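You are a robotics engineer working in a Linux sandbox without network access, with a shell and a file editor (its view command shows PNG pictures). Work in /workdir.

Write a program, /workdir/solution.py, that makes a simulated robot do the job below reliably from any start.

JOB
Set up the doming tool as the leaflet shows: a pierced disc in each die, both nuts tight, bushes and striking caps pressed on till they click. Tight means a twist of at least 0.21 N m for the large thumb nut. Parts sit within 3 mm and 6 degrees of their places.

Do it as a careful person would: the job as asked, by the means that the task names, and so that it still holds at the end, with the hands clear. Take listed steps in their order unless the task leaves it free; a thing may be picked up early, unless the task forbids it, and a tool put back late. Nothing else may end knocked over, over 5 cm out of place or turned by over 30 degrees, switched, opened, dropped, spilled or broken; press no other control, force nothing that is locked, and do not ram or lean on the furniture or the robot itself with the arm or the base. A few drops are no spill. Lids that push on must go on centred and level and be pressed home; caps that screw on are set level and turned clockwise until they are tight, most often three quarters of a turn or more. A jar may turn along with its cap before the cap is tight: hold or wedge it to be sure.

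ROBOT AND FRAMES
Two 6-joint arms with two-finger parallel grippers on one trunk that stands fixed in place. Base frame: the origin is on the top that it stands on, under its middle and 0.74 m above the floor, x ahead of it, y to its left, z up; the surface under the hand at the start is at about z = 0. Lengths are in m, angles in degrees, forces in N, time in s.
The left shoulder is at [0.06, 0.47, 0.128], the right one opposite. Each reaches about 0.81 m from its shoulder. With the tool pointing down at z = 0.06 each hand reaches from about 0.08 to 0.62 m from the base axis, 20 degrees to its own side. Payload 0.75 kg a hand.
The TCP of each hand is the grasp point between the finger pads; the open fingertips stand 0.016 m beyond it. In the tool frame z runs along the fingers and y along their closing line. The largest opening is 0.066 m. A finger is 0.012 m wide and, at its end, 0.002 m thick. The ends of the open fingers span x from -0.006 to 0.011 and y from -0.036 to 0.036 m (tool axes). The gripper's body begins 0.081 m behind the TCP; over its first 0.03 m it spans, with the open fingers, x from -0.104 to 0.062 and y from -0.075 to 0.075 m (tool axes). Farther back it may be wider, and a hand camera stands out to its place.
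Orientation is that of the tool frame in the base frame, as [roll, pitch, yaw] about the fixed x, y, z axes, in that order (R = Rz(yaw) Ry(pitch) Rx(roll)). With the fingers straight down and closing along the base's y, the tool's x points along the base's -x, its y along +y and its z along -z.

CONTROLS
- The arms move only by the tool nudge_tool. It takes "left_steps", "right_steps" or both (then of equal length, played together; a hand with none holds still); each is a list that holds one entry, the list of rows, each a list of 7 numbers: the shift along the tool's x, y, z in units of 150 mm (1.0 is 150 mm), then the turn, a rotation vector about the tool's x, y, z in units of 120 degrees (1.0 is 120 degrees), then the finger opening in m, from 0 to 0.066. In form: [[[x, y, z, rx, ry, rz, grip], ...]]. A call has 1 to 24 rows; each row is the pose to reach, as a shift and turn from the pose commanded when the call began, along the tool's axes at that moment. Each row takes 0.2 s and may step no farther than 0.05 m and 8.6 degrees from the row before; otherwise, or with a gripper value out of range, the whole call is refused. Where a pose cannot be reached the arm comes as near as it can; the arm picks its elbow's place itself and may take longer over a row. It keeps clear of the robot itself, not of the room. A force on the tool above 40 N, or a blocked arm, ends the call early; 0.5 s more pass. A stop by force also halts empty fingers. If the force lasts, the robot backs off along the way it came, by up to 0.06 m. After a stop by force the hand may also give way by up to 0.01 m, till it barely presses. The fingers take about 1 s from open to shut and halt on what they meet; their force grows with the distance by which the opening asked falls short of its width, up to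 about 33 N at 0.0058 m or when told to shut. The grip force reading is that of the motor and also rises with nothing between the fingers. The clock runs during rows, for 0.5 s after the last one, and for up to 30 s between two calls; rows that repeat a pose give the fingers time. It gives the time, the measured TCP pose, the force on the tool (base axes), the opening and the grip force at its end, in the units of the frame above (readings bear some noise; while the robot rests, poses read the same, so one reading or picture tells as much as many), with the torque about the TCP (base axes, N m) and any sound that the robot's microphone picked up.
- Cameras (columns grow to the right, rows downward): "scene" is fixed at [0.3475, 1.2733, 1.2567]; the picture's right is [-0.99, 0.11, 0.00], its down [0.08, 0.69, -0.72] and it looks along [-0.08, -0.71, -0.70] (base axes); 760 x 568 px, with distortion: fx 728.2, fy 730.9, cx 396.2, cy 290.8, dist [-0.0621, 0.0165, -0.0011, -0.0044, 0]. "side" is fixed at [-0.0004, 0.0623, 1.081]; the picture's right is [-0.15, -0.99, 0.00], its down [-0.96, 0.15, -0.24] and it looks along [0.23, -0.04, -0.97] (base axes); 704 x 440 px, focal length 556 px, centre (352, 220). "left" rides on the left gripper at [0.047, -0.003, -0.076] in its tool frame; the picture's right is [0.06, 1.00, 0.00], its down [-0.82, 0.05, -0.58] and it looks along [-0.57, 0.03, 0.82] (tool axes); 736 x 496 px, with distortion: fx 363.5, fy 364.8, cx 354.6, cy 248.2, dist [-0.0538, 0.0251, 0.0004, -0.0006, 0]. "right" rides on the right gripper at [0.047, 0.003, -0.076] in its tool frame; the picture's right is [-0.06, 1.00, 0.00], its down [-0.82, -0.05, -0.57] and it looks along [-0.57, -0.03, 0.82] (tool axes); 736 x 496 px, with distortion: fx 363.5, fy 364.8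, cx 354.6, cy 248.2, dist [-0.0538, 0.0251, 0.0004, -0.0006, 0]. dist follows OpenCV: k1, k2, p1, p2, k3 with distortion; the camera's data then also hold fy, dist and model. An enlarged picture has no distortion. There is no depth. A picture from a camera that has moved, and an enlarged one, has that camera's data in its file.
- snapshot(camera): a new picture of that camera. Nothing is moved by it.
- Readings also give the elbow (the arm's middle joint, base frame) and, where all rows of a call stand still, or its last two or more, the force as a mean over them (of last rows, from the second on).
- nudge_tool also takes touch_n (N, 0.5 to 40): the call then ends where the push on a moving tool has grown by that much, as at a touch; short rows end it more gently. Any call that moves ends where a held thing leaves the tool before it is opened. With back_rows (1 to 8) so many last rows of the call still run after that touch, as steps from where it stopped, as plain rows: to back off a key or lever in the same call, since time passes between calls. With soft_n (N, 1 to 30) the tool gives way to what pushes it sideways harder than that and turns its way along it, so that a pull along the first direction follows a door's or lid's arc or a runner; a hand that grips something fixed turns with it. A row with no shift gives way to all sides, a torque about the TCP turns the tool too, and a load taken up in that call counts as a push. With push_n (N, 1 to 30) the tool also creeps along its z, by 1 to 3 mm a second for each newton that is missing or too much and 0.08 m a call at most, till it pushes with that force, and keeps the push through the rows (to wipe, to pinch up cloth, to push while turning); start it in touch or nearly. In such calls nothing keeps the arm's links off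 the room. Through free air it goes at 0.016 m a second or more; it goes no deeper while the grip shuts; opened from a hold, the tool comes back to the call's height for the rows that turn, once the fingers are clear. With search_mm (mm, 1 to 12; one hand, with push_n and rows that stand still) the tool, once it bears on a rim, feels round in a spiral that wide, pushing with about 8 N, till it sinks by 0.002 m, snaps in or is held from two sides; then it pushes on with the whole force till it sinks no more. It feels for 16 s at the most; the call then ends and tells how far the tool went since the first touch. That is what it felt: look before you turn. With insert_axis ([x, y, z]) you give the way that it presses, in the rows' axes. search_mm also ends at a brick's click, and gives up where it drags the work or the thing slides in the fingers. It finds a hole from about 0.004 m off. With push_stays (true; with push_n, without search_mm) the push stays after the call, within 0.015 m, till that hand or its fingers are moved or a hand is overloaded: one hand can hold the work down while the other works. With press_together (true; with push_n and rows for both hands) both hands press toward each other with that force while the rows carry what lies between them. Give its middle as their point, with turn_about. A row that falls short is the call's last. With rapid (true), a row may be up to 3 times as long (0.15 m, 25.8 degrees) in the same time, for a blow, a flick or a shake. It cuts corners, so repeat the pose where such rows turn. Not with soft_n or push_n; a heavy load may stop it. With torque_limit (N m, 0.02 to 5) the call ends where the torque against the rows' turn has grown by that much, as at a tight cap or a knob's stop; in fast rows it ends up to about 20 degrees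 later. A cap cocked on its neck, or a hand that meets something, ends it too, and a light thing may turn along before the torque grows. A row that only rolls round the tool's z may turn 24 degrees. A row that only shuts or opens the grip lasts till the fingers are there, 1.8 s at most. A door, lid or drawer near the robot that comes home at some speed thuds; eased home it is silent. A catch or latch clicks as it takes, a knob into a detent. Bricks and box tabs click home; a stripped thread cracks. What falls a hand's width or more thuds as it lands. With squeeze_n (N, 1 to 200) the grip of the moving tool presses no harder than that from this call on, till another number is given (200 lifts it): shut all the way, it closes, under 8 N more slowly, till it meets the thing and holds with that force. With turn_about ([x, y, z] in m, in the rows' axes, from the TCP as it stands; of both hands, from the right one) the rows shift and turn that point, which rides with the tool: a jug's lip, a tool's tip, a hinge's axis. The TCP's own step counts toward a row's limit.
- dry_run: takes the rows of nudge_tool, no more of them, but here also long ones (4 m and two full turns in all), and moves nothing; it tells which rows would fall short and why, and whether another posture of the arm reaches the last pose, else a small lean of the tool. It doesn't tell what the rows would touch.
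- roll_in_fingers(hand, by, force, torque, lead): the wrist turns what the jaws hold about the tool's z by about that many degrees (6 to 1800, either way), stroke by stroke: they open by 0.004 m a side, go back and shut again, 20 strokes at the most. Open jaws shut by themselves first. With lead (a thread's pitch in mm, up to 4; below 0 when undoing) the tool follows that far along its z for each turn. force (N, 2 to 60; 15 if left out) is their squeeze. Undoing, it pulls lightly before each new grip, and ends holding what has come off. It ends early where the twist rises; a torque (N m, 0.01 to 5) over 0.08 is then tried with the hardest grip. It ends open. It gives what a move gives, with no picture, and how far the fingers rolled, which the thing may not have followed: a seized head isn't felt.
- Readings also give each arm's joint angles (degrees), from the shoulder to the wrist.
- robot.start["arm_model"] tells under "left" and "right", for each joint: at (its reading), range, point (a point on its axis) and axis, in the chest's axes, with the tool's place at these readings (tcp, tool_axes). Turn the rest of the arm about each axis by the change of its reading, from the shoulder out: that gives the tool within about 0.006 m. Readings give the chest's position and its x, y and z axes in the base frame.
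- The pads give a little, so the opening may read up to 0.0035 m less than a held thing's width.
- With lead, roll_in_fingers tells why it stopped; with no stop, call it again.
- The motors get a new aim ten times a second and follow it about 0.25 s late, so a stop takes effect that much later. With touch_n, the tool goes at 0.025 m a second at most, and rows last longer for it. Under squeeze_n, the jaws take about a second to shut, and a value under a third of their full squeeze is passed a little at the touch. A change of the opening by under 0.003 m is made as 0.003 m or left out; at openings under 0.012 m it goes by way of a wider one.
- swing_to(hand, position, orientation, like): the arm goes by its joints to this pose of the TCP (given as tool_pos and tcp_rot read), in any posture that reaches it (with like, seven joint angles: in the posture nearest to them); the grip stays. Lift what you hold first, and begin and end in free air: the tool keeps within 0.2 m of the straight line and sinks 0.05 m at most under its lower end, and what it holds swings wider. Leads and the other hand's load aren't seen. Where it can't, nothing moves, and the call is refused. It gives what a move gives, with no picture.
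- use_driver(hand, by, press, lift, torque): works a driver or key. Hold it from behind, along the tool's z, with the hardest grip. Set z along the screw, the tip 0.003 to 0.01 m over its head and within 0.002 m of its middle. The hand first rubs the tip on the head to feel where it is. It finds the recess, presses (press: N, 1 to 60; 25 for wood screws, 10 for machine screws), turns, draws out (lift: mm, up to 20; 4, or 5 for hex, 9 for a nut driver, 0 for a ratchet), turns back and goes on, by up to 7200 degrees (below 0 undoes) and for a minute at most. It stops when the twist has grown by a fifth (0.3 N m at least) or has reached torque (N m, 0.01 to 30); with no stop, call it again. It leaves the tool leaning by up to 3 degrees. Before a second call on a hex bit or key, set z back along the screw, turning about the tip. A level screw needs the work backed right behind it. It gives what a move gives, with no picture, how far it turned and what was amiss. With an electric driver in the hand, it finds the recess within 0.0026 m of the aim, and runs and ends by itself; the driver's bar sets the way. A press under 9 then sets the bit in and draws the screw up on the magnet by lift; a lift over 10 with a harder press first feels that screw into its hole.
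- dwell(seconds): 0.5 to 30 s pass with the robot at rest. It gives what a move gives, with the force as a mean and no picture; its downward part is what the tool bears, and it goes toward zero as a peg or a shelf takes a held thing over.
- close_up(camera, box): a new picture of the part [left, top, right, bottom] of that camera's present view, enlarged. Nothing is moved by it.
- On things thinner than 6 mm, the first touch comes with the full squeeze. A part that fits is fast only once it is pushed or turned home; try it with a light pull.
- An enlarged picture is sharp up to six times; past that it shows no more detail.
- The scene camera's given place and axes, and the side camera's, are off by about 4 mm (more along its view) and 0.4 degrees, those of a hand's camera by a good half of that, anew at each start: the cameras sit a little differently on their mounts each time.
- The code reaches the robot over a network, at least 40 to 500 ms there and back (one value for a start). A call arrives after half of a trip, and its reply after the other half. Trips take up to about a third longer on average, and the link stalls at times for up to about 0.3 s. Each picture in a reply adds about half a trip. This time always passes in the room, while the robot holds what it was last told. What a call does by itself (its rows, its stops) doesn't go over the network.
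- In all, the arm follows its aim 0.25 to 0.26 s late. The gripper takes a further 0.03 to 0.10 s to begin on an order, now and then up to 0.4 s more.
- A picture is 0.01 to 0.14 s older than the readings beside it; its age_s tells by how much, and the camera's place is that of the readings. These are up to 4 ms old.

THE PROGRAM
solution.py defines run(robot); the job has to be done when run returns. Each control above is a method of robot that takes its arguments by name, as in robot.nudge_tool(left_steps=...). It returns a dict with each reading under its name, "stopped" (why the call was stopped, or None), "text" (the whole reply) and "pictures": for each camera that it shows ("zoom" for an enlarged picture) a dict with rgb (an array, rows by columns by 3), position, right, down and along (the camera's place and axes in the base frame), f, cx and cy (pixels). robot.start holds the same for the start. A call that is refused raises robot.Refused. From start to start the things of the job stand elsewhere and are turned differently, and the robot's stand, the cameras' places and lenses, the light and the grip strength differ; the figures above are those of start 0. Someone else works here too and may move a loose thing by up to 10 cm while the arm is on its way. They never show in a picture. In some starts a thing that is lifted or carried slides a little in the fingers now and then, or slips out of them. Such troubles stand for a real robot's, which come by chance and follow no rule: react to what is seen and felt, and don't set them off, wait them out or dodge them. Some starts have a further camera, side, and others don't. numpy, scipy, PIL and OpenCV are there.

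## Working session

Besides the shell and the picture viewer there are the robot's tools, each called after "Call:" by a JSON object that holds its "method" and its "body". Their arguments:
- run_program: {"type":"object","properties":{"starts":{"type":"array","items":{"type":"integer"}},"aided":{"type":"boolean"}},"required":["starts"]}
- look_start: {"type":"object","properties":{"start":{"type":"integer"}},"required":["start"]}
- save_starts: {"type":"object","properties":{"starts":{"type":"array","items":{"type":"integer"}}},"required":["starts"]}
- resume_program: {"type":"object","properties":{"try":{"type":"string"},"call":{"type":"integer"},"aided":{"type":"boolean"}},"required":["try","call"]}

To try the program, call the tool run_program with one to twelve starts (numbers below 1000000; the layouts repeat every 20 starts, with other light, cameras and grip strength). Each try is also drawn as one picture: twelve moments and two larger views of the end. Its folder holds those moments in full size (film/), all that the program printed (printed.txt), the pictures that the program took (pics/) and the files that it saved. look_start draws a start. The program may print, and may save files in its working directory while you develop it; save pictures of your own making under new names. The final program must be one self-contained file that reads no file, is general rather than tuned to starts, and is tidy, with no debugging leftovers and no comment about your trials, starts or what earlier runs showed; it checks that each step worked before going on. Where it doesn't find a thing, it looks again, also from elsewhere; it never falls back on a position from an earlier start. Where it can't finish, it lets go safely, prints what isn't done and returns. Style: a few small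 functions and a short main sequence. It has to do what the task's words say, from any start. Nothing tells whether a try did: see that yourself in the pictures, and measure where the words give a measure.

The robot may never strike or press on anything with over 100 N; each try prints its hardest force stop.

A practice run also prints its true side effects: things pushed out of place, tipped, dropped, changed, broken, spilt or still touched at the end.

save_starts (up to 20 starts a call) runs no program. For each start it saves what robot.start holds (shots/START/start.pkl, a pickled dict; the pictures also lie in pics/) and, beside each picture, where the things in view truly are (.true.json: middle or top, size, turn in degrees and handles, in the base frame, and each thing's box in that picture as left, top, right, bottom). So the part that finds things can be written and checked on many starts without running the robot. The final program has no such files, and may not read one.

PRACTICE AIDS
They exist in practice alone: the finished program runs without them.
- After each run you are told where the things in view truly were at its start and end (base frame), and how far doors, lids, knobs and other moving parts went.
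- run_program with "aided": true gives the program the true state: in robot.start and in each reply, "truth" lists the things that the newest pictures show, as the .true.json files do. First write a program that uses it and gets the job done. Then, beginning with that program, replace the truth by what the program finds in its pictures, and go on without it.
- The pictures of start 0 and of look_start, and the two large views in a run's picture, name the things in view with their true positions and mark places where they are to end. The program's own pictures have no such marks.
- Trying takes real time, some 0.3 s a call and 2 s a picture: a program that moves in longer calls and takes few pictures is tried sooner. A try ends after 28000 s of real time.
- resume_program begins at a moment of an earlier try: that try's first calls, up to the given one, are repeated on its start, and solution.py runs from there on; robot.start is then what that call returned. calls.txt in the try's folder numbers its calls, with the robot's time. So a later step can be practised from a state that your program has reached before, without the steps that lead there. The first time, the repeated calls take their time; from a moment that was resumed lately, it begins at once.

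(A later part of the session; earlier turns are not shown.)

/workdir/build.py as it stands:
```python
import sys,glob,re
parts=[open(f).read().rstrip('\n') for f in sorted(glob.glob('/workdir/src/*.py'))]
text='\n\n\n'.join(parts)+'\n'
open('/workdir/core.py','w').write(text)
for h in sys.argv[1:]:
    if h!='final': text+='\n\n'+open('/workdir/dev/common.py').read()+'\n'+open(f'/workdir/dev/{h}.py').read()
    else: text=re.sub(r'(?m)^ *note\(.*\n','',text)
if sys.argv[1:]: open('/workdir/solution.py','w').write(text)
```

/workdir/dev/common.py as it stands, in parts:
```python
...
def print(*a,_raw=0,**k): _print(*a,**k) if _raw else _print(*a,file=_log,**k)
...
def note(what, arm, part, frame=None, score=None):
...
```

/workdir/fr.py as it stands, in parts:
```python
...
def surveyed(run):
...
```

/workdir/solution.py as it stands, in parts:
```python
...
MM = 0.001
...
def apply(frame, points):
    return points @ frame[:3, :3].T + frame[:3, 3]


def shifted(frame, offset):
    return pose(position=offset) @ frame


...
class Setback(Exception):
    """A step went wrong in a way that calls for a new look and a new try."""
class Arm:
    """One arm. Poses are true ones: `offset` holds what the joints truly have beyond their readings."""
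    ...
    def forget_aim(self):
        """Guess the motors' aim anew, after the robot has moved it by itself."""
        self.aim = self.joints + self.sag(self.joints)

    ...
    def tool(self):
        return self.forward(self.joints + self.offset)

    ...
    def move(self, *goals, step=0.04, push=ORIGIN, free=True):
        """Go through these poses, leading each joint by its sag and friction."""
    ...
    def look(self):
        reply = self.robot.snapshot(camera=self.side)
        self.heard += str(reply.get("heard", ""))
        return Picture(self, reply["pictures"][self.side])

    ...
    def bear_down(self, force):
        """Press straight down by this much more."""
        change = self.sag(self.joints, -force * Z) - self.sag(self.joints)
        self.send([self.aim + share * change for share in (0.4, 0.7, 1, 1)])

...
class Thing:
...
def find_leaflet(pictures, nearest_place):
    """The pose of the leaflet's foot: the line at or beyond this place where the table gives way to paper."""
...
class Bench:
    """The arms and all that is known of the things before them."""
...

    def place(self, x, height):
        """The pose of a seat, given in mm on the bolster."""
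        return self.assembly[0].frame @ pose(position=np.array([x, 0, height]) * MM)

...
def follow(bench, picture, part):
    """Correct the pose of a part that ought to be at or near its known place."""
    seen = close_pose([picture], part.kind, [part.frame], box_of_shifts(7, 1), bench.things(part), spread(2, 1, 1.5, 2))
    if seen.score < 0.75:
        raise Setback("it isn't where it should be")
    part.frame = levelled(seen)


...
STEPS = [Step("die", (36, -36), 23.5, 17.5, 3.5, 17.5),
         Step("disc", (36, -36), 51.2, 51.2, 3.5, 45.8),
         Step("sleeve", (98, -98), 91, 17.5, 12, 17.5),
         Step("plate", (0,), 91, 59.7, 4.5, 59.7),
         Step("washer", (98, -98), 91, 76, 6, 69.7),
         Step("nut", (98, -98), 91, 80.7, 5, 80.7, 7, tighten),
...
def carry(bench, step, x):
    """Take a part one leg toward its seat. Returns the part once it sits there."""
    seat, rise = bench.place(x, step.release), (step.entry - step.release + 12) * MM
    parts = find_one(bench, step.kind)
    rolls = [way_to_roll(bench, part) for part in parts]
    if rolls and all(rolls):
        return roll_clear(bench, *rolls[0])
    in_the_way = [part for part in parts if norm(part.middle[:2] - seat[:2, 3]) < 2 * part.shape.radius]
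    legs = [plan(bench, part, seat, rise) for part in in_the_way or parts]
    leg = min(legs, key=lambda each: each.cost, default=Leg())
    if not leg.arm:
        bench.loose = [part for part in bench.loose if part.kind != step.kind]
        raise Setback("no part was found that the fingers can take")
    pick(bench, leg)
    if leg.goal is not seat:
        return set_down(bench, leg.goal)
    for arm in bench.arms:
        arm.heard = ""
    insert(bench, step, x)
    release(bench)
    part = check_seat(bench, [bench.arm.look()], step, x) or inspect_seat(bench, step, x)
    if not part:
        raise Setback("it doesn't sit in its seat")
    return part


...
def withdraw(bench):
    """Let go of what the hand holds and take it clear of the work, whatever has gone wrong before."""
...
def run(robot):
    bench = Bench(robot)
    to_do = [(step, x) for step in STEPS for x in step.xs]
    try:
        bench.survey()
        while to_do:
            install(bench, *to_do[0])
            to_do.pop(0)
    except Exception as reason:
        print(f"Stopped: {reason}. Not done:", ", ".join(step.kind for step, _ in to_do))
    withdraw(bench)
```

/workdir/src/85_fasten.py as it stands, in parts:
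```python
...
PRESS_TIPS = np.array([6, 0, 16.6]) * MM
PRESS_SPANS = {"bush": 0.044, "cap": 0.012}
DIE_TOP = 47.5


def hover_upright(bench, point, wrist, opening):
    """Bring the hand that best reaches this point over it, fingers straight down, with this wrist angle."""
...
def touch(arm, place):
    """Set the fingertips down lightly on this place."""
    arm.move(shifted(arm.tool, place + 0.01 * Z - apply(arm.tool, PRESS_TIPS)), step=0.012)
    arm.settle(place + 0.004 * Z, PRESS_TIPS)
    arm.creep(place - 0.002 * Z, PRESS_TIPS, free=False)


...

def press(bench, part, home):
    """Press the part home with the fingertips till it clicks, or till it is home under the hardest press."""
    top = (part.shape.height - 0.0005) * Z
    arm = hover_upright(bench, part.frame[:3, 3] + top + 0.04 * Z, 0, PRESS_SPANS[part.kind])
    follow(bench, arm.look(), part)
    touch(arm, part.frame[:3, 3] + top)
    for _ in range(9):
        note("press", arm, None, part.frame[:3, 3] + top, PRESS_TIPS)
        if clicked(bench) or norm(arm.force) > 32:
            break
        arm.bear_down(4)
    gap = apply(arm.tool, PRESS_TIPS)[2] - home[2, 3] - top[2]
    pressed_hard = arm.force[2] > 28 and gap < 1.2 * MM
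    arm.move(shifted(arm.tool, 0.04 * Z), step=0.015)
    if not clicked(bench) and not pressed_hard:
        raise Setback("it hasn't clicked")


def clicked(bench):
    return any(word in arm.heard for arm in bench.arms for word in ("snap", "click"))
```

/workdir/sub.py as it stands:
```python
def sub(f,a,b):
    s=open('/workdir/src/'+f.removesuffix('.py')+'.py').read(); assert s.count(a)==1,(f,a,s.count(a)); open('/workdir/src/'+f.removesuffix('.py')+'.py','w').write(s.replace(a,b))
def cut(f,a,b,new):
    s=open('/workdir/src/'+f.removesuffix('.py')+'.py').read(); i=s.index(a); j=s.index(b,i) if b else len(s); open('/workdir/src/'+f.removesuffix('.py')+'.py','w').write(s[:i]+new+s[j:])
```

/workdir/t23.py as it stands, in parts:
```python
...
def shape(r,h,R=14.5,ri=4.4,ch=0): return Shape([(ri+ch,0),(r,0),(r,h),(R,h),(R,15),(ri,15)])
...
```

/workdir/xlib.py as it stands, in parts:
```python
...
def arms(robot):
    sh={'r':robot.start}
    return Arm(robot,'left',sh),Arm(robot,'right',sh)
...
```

```bash
cd /workdir; python3 - <<'E'
from sub import *
sub('85_fasten','DIE_TOP = 47.5\n','DIE_TOP = 47.5\nCLICKS, POPS = ("snap", "click"), ("pop",)\n')
cut('85_fasten','def press(bench',None,'''def press(bench, part, home):
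    """Press the part home with the fingertips till it clicks, or till it is home under the hardest press."""
    stack = [thing for thing in bench.assembly if norm((thing.frame - part.frame)[:2, 3]) < 0.01]
    rise = 0.04 + max((thing.frame - part.frame)[2, 3] + thing.shape.height for thing in stack) - part.shape.height
    top = (part.shape.height - 0.0005) * Z
    arm = hover_upright(bench, part.frame[:3, 3] + top + rise * Z, 0, PRESS_SPANS[part.kind])
    follow(bench, arm.look(), part)
    touch(arm, part.frame[:3, 3] + top)
    for _ in range(9):
        note("press", arm, None, part.frame[:3, 3] + top, PRESS_TIPS)
        if bench.has_heard(CLICKS) or norm(arm.force) > 32:
            break
        arm.bear_down(4)
    gap = apply(arm.tool, PRESS_TIPS)[2] - home[2, 3] - top[2]
    pressed_hard = arm.force[2] > 28 and gap < 1.2 * MM
    arm.move(shifted(arm.tool, rise * Z), step=0.015)
    if not bench.has_heard(CLICKS) and not pressed_hard:
        raise Setback("it hasn't clicked")


def press_again(bench):
    """After a pop, press the push fits in turn till the loosened one clicks. Pressing a cap can loosen a bush."""
    nearest = sorted(bench.assembly, key=lambda part: norm(part.middle - bench.arm.tool[:3, 3]))
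    bench.forget_sounds(CLICKS)
    for part, home in [(part, part.frame) for kind in ("bush", "cap", "bush") for part in nearest if part.kind == kind]:
        if not bench.has_heard(CLICKS):
            with suppress(Setback):
                press(bench, part, home)
            part.frame = home
    print("a push fit popped:", "it has clicked again" if bench.has_heard(CLICKS) else "none clicked when pressed again")
    bench.forget_sounds(POPS)
''')
sub('70_bench','    def place(self, x, height):','''    def has_heard(self, sounds):
        return any(sound in arm.heard for arm in self.arms for sound in sounds)

    def forget_sounds(self, sounds):
        for arm, sound in product(self.arms, sounds):
            arm.heard = arm.heard.replace(sound, "")

    def place(self, x, height):''')
sub('90_main','''    for arm in bench.arms:
        arm.heard = ""
''','''    bench.forget_sounds(CLICKS)
''')
sub('90_main','''            to_do.pop(0)
''','''            to_do.pop(0)
            if bench.has_heard(POPS):
                press_again(bench)
''')
E
sed -i 's/"none clicked when pressed again"/"none clicked under a new press"/' src/85_fasten.py
python3 build.py final; python3 lint.py; awk 'length>120' solution.py; grep -n "clicked(" solution.py; cp solution.py old/final_k.py; python3 build.py
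cat > t50.py <<'E'
from t30 import *
run='055_start230'
b,P=surveyed(run); b.leaflet=find_leaflet(P,np.array([b.far_edge+0.01,(b.fixed[0].middle+b.fixed[1].middle)[1]/2,0]))
b.assembly+=[Thing(s.kind,b.place(x,s.seat-s.travel)) for s in STEPS for x in s.xs]
print(b.assembly[0].frame[:3,3], [a.shoulder for a in b.arms])
L=lambda a:np.asarray(a).tolist()
st=dict(arms=[dict(side=a.side,sign=a.sign,shoulder=L(a.shoulder),offset=L(a.offset),mount=L(a.mount),given_mount=L(a.given_mount)) for a in b.arms],
  fixed=[(t.kind,L(t.frame)) for t in b.fixed],assembly=[(t.kind,L(t.frame)) for t in b.assembly],leaflet=L(b.leaflet))
print([list(vars(a)) for a in b.arms], list(vars(b)))
open('solution.py','w').write(open('old/final_k.py').read()+'''

ST=%r
def run(robot):
    import time
    for i in range(5):
        r = robot.nudge_tool(right_steps=[[[0, 0, s * 0.004 / 0.15, 0, 0, 0, 0.012] for s in (0.5, 1, 1)]])
        print(i, r.get("heard"), r["right_ft_force"])
        if r.get("heard"): break
    heard = str(r.get("heard", ""))
    r = robot.nudge_tool(right_steps=[[[0, 0, -s * 0.07 / 0.15, 0, 0, 0, 0.012] for s in (0.25, 0.5, 0.75, 1)]])
    b = Bench.__new__(Bench); b.arms = []
    for d in ST["arms"]:
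        a = Arm.__new__(Arm); vars(a).update({k: np.array(v) if isinstance(v, list) else v for k, v in d.items()})
        a.robot, a.grip, a.load, a.heard = robot, 0.012 if a.side == "right" else 0.066, 0, heard; a.take(r); a.forget_aim(); b.arms.append(a)
    b.arm = b.arms[1]; b.loose, b.tried = [], []; b.held = b.grasp = None; b.leaflet = np.array(ST["leaflet"])
    b.fixed, b.assembly = ([Thing(k, np.array(f)) for k, f in ST[n]] for n in ("fixed", "assembly"))
    take = Arm.take
    def logged(self, reply):
        take(self, reply); print("  ", self.side, (apply(self.tool, PRESS_TIPS) / MM).round(1), self.force, reply.get("heard", ""), self.stopped)
    Arm.take = logged
    global press
    plain = press
    def loud(bench, part, home):
        print("PRESS", part.kind, (part.middle / MM).round(1))
        try: plain(bench, part, home)
        except Setback as s: print("setback", s); raise
        finally: print("seen", (part.middle / MM).round(1))
    press = loud
    if b.has_heard(POPS): press_again(b)
    print("second round, with nothing loose"); press_again(b)
    withdraw(b)
'''%st)
E
python3 t50.py
```

```text
long pick 28
shadows press_again nearest
long __init__ 28
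fit 0.6987926945942528
[ 0.3  -0.14  0.  ] [array([0.06, 0.47, 0.13]), array([ 0.06, -0.47,  0.13])]
[['side', 'sign', 'shoulder', 'offset', 'grip', 'load', 'heard', 'joints', 'opening', 'stopped', 'force', 'torque', 'aim', 'given_mount', 'mount', 'table_colour'], ['side', 'sign', 'shoulder', 'offset', 'grip', 'load', 'heard', 'joints', 'opening', 'stopped', 'force', 'torque', 'aim', 'given_mount', 'mount', 'table_colour']] ['arms', 'held', 'grasp', 'tried', 'leaflet', 'arm', 'fixed', 'loose', 'assembly']
```

```bash
cd /workdir; sed -i 's/    nearest = sorted(bench.assembly, key/    parts = sorted(bench.assembly, key/; s/for part in nearest if part.kind == kind\]:/for part in parts if part.kind == kind]:/' src/85_fasten.py; python3 build.py final; python3 lint.py; awk 'length>120' solution.py; cp solution.py old/final_k.py; python3 build.py; grep -n table_colour src/*.py; sed -i 's/given_mount=L(a.given_mount))/given_mount=L(a.given_mount),table_colour=L(a.table_colour))/' t50.py; python3 t50.py; grep -n "far_edge" -B2 -A4 src/70_bench.py | head -30
```

```text
long pick 28
long __init__ 28
src/50_calibrate.py:26:    values = (colours - picture.arm.table_colour) / np.float32([1, 2.5, 2])
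src/50_calibrate.py:36:def learn_table_colour(arm, pictures):
src/50_calibrate.py:43:    arm.table_colour = np.median(colours[abs(colours[:, 1] - np.percentile(colours[:, 1], 22)) < 0.1], axis=0)
src/50_calibrate.py:131:    learn_table_colour(arm, pictures)
src/70_bench.py:115:            learn_table_colour(arm, own)
fit 0.6987926945942528
[ 0.3  -0.14  0.  ] [array([0.06, 0.47, 0.13]), array([ 0.06, -0.47,  0.13])]
[['side', 'sign', 'shoulder', 'offset', 'grip', 'load', 'heard', 'joints', 'opening', 'stopped', 'force', 'torque', 'aim', 'given_mount', 'mount', 'table_colour'], ['side', 'sign', 'shoulder', 'offset', 'grip', 'load', 'heard', 'joints', 'opening', 'stopped', 'force', 'torque', 'aim', 'given_mount', 'mount', 'table_colour']] ['arms', 'held', 'grasp', 'tried', 'leaflet', 'arm', 'fixed', 'loose', 'assembly']
46-
47-    @property
48:    def far_edge(self):
49-        return self.fixed[0].frame[0, 3] + 0.125
50-
51-    @property
52-    def surroundings(self):
--
83-            level += DROOP.get(self.held.kind, 0)
84-        ends = [shifted(end, max(0, level - apply(end, points)[:, 2].min()) * Z) for end in (start, goal)]
85:        inward = [shifted(end, min(0, self.far_edge - 0.08 - end[0, 3]) * X) if self.fixed else end for end in ends]
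86-        arm.move(*[within_reach(arm, stop) for stop in (ends[0], *inward, ends[1])])
87-        arm.move(goal, step=0.015)
88-
89-    def look_round(self, middle):
--
125-        self.fixed = [left, right] + [Thing(kind, board.frame @ pose(position=np.array([x, y, 9]) * MM))
126-                                      for board in (left, right) for kind, x, y in FIXTURES[board.kind]]
127:        self.leaflet = find_leaflet(pictures, np.array([self.far_edge + 0.01, (left.middle + right.middle)[1] / 2, 0]))
128-        return pictures
129-
130-    def look_again(self, y):
131-        """New pictures of the strip of the table about this y, with the assembly found in them anew."""
```

Call:
{"method": "resume_program", "body": {"try": "055_start230", "call": 772}}

```text
start 230: the program ran to its end; ended at 1337 s after 107 calls; force stops 0; side effects: none; picture: runs/057_start230/film.png
truly, at the start (base frame, m): die bolster middle [0.3, -0.14, 0.046], turned -90.0 degrees; guide plate middle [0.345, -0.505, 0.026], turned 0.0 degrees; cup die middle [0.433, 0.154, 0.024], turned 95.0 degrees; pierced disc middle [0.35, 0.205, 0.024], turned -90.0 degrees; post sleeve middle [0.287, 0.143, 0.03], turned -177.0 degrees; thick washer middle [0.285, 0.215, 0.021], turned -90.0 degrees; doming punch middle [0.433, -0.335, 0.044], turned -90.0 degrees; cup die middle [0.421, 0.038, 0.024], turned 153.0 degrees; pierced disc middle [0.35, 0.13, 0.024], turned -90.0 degrees; post sleeve middle [0.262, 0.029, 0.03], turned 156.0 degrees; thick washer middle [0.285, 0.1, 0.021], turned -90.0 degrees; doming punch middle [0.433, -0.42, 0.044], turned -90.0 degrees; large thumb nut middle [0.224, 0.201, 0.017], turned -5.0 degrees; guide bush middle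 [0.312, -0.349, 0.02], turned -13.0 degrees; striking cap middle [0.221, -0.286, 0.015], turned -150.0 degrees; large thumb nut middle [0.243, 0.08, 0.017], turned -90.0 degrees
truly, at the end (base frame, m): die bolster middle [0.3, -0.14, 0.046], turned -90.0 degrees; guide plate middle [0.3, -0.139, 0.065], turned 90.0 degrees; cup die middle [0.3, -0.176, 0.033], turned 48.0 degrees; post sleeve middle [0.299, -0.238, 0.039], turned -155.0 degrees; thick washer middle [0.301, -0.042, 0.072], turned -108.0 degrees; doming punch middle [0.301, -0.103, 0.082], turned -45.0 degrees; cup die middle [0.301, -0.103, 0.033], turned 138.0 degrees; post sleeve middle [0.3, -0.041, 0.039], turned 142.0 degrees; thick washer middle [0.3, -0.238, 0.072], turned 94.0 degrees; doming punch middle [0.3, -0.175, 0.082], turned -64.0 degrees; large thumb nut middle [0.3, -0.238, 0.081], turned -64.0 degrees; guide bush middle [0.3, -0.175, 0.071], turned -1.0 degrees; striking cap middle [0.3, -0.174, 0.12], turned 176.0 degrees; large thumb nut middle [0.3, -0.042, 0.081], turned -129.0 degrees; guide bush middle [0.301, -0.103, 0.071], turned 148.0 degrees; striking cap middle [0.301, -0.103, 0.118], turned 148.0 degrees
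.9 -2.  35. ]  
   right [ 298.4 -177.2  166.4] [ 1.2  0.  -6.1]  
setback it hasn't clicked
seen [ 297.5 -175.5  116.4]
PRESS cap [ 297.8 -104.2  115.9]
   right [ 291.7 -106.7  147.9] [-4.9 -8.2 -2.9]  
   right [ 295.6 -109.1  145.8] [ 6.4 10.4  1.8]  
   right [ 297.9 -104.1  132.9] [1.6 0.3 2.7]  
   right [ 298.  -103.8  129.3] [1.2 0.  2.7]  
   right [ 297.9 -103.8  127.1] [2.2 0.2 3.8]  
   right [ 298.6 -102.7  126.9] [ 3.1  2.7 14. ]  
   right [ 298.5 -102.6  126.8] [-2.1 -4.4 13.8]  
   right [ 298.5 -102.6  126.8] [ 1.7  1.7 20.5]  
   right [ 298.2 -103.1  126.6] [-3.8 -6.  20.3]  
   right [ 298.3 -102.9  126.6] [-3.6 -4.2 26.1]  
   right [ 298.2 -103.   126.5] [ 0.2  1.  32.7]  
   right [ 298.1 -103.4  165.6] [-0.1  0.2 -5.3]  
setback it hasn't clicked
seen [ 298.2 -103.8  115.2]
PRESS bush [ 297.8 -176.3   71.3]
   right [ 294.4 -182.2  146.2] [5.8 8.9 0.9]  
   right [ 293.6 -180.7  147.6] [-6.  -7.  -3.2]  
   right [ 297.9 -175.3   91.3] [0.4 1.2 3.6]  
   right [ 297.9 -176.1   87. ] [-0.7  1.4  3.9]  
   right [ 298.  -176.4   85.2] [0.2 0.8 3.8]  
   right [ 298.6 -176.    81.3] [ 1.3  1.8 11. ]  
   right [ 298.5 -175.9   81.3] [ 1.9  1.7 15. ]  
   right [ 298.5 -176.    81.2] [-0.4 -1.2 16.1]  
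   right [ 298.5 -176.    81.1] [ 0.2  2.4 19.4]  
   right [ 298.5 -176.    81.1] [-3.2 -2.1 20.9]  
   right [ 298.5 -176.    81.1] [-2.6 -0.7 24.5]  
   right [ 298.5 -176.    81.1] [-0.2 -0.8 29.4]  
   right [ 298.5 -176.    81. ] [ 0.5  2.3 34.9]  
   right [ 299.2 -176.6  162.8] [-0.1  0.3 -4.6]  
seen [ 297.7 -176.    71. ]
PRESS bush [ 297.8 -104.3   71.2]
   right [ 294.3 -107.7  148.6] [-6.  -9.1 -2.7]  
   right [ 294.9 -109.5  146.3] [ 8.6 11.   1. ]  
   right [ 299.  -103.1   90.6] [1.  0.7 4.3]  
   right [ 296.5 -103.8   86.7] [-0.7  0.1  3.6]  
   right [ 298.6 -103.6   83.2] [0.5 0.7 3.2]  
   right [ 298.3 -103.9   81.3] [ 2.9  1.9 11.3]  
   right [ 298.3 -103.9   81.3] [ 3.   2.3 13.8]  
   right [ 298.2 -103.9   81.2] [ 2.4  1.  16. ]  
   right [ 298.2 -103.8   81.2] [ 2.6  3.2 19.6]  
   right [ 298.2 -103.9   81.2] [-0.6 -0.9 21.2]  
   right [ 298.2 -103.9   81.1] [ 1.3  2.7 27.7]  
   right [ 298.2 -103.9   81.1] [-2.2 -3.6 28.5]  
   right [ 298.2 -103.9   81.1] [ 0.1  0.4 34.5]  
   right [ 297.9 -105.   163.1] [ 0.2  1.2 -4.6]  
seen [ 298.2 -103.5   70.4]
a push fit popped: none clicked under a new press
   right [ 275.6 -559.3  204.3] [-4.3  3.9 -5. ]  
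   right [ 275.4 -560.8  203.9] [ 4.1 -0.3  3.2]
```

```bash
cd /workdir; head -62 runs/057_start230/printed.txt; cp old/final_k.py solution.py; cp -r src old/src_k
```

```text
0 None [0.7, 1.9, 16.6]
1 None [0.7, 0.5, 22.1]
2 pop [1.2, 0.4, 25.2]
PRESS bush [ 297.8 -176.3   71.3]
   right [ 296.1 -181.8  152.7] [5.4 8.5 1.5]  
   right [ 293.  -180.3  147.8] [ 1.1 -0.2  3.5]  
   right [ 297.  -176.4   93. ] [-1.3  1.8  3.6]  
   right [ 298.8 -176.1   88.1] [1.7 2.4 2.4]  
   right [ 297.4 -175.8   85.9] [-0.5 -0.6  1.9]  
   right [ 297.8 -175.5   82.5] [0.7 1.  9.3]  
   right [ 297.8 -175.6   82.4] [ 0.3 -0.6 13.1]  
   right [ 297.9 -175.7   82.2] [-0.5  1.  17.3]  
   right [ 297.9 -175.8   82. ] [-3.3 -1.3 21. ]  
   right [ 297.6 -176.    81.5] [-4.  -1.9 23.1] snap 
   right [ 298.4 -175.7  162.4] [ 0.7  1.6 -4.5]  
seen [ 297.8 -175.8   71.8]
a push fit popped: it has clicked again
second round, with nothing loose
PRESS bush [ 297.8 -176.3   71.3]
   right [ 291.8 -180.2  146.4] [6.1 8.1 2. ]  
   right [ 294.2 -180.8  147.1] [-6.7 -5.8 -2.9]  
   right [ 298.2 -177.1   91.7] [0.  1.5 4. ]  
   right [ 298.6 -176.6   88.6] [1.5 0.1 3.8]  
   right [ 297.7 -175.    85.9] [1.3 0.  4. ]  
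   right [ 297.3 -175.2   84.1] [0.1 0.6 3.1]  
   right [ 298.2 -176.2   83.8] [2.  0.8 3.5]  
   right [ 298.3 -176.3   81.5] [-0.3  1.  11.3]  
   right [ 298.3 -176.4   81.4] [-0.2  0.2 16. ]  
   right [ 298.3 -176.4   81.4] [-0.6 -0.1 19.9]  
   right [ 298.4 -176.4   81.3] [-2.  -0.3 19.4]  
   right [ 298.4 -176.4   81.2] [-0.1  0.3 27.3]  
   right [ 298.4 -176.4   81.2] [-0.6  1.8 30.6]  
   right [ 298.3 -176.5   81.1] [-1.2  0.7 32.5]  
   right [ 298.4 -178.9  161.3] [-0.4  0.4 -4.6]  
seen [ 297.8 -175.9   70.6]
PRESS bush [ 297.8 -104.3   71.2]
   right [ 292.1 -109.3  148.7] [-6.3 -8.  -3.1]  
   right [ 295.4 -108.8  146.5] [-5.5 -8.5 -2.9]  
   right [ 300.2 -103.2   90.2] [0.3 0.7 3.8]  
   right [ 297.6 -104.5   86.3] [0.6 0.9 4.1]  
   right [ 298.4 -103.3   83.4] [0.  1.7 3.6]  
   right [ 298.1 -103.7   82.7] [0.5 3.  2.3]  
   right [ 298.9 -104.7   81.2] [1.6 0.8 7.5]  
   right [ 298.8 -104.7   81.1] [ 0.5  1.5 12.9]  
   right [ 298.9 -104.7   80.9] [ 0.6  3.  17. ]  
   right [ 298.8 -104.8   80.9] [-0.9 -0.4 17.7]  
   right [ 298.8 -104.8   81. ] [ 1.2  3.4 24.2]  
   right [ 298.8 -104.8   80.9] [-2.  -2.7 25.7]  
   right [ 298.8 -104.8   80.9] [ 1.7  2.6 31.2]  
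   right [ 298.8 -104.8   80.9] [ 2.1  4.  37.1]  
   right [ 299.9 -105.4  162.6] [-0.8  0.7 -4.7]  
seen [ 298.2 -104.1   70.8]
PRESS cap [ 297.8 -176.2  116. ]
   right [ 295.8 -181.8  146.9] [7.  7.8 0.9]  
   right [ 292.9 -180.7  147. ] [6.6 6.3 1.2]  
   right [ 297.1 -175.1  133.7] [-0.1  1.6  4.3]  
   right [ 298.4 -176.1  128.9] [0.1 0.7 3.9]  
   right [ 297.9 -175.8  128.4] [-3.8 -4.   4.7]  
   right [ 299.2 -174.4  128.1] [ 2.   1.8 14.6]  
   right [ 299.2 -174.4  128.1] [ 2.4  1.  17.5]  
   right [ 299.1 -175.   128.1] [ 0.3 -0.5 20.3]  
   right [ 298.7 -175.5  128. ] [-0.8 -0.5 25.3]  
```

```bash
cd /workdir; cmp solution.py old/final_k.py && python3 lint.py; diff old/final_j.py solution.py; python3 -c "import solution"
```

```text
long pick 28
long __init__ 28
1068a1069,1075
>     def has_heard(self, sounds):
>         return any(sound in arm.heard for arm in self.arms for sound in sounds)
> 
>     def forget_sounds(self, sounds):
>         for arm, sound in product(self.arms, sounds):
>             arm.heard = arm.heard.replace(sound, "")
> 
1583a1591
> CLICKS, POPS = ("snap", "click"), ("pop",)
1665a1674,1675
>     stack = [thing for thing in bench.assembly if norm((thing.frame - part.frame)[:2, 3]) < 0.01]
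>     rise = 0.04 + max((thing.frame - part.frame)[2, 3] + thing.shape.height for thing in stack) - part.shape.height
1667c1677
<     arm = hover_upright(bench, part.frame[:3, 3] + top + 0.04 * Z, 0, PRESS_SPANS[part.kind])
---
>     arm = hover_upright(bench, part.frame[:3, 3] + top + rise * Z, 0, PRESS_SPANS[part.kind])
1671c1681
<         if clicked(bench) or norm(arm.force) > 32:
---
>         if bench.has_heard(CLICKS) or norm(arm.force) > 32:
1676,1677c1686,1687
<     arm.move(shifted(arm.tool, 0.04 * Z), step=0.015)
<     if not clicked(bench) and not pressed_hard:
---
>     arm.move(shifted(arm.tool, rise * Z), step=0.015)
>     if not bench.has_heard(CLICKS) and not pressed_hard:
1681,1682c1691,1701
< def clicked(bench):
<     return any(word in arm.heard for arm in bench.arms for word in ("snap", "click"))
---
> def press_again(bench):
>     """After a pop, press the push fits in turn till the loosened one clicks. Pressing a cap can loosen a bush."""
>     parts = sorted(bench.assembly, key=lambda part: norm(part.middle - bench.arm.tool[:3, 3]))
>     bench.forget_sounds(CLICKS)
>     for part, home in [(part, part.frame) for kind in ("bush", "cap", "bush") for part in parts if part.kind == kind]:
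>         if not bench.has_heard(CLICKS):
>             with suppress(Setback):
>                 press(bench, part, home)
>             part.frame = home
>     print("a push fit popped:", "it has clicked again" if bench.has_heard(CLICKS) else "none clicked under a new press")
>     bench.forget_sounds(POPS)
1727,1728c1746
<     for arm in bench.arms:
<         arm.heard = ""
---
>     bench.forget_sounds(CLICKS)
1812a1831,1832
>             if bench.has_heard(POPS):
>                 press_again(bench)
```

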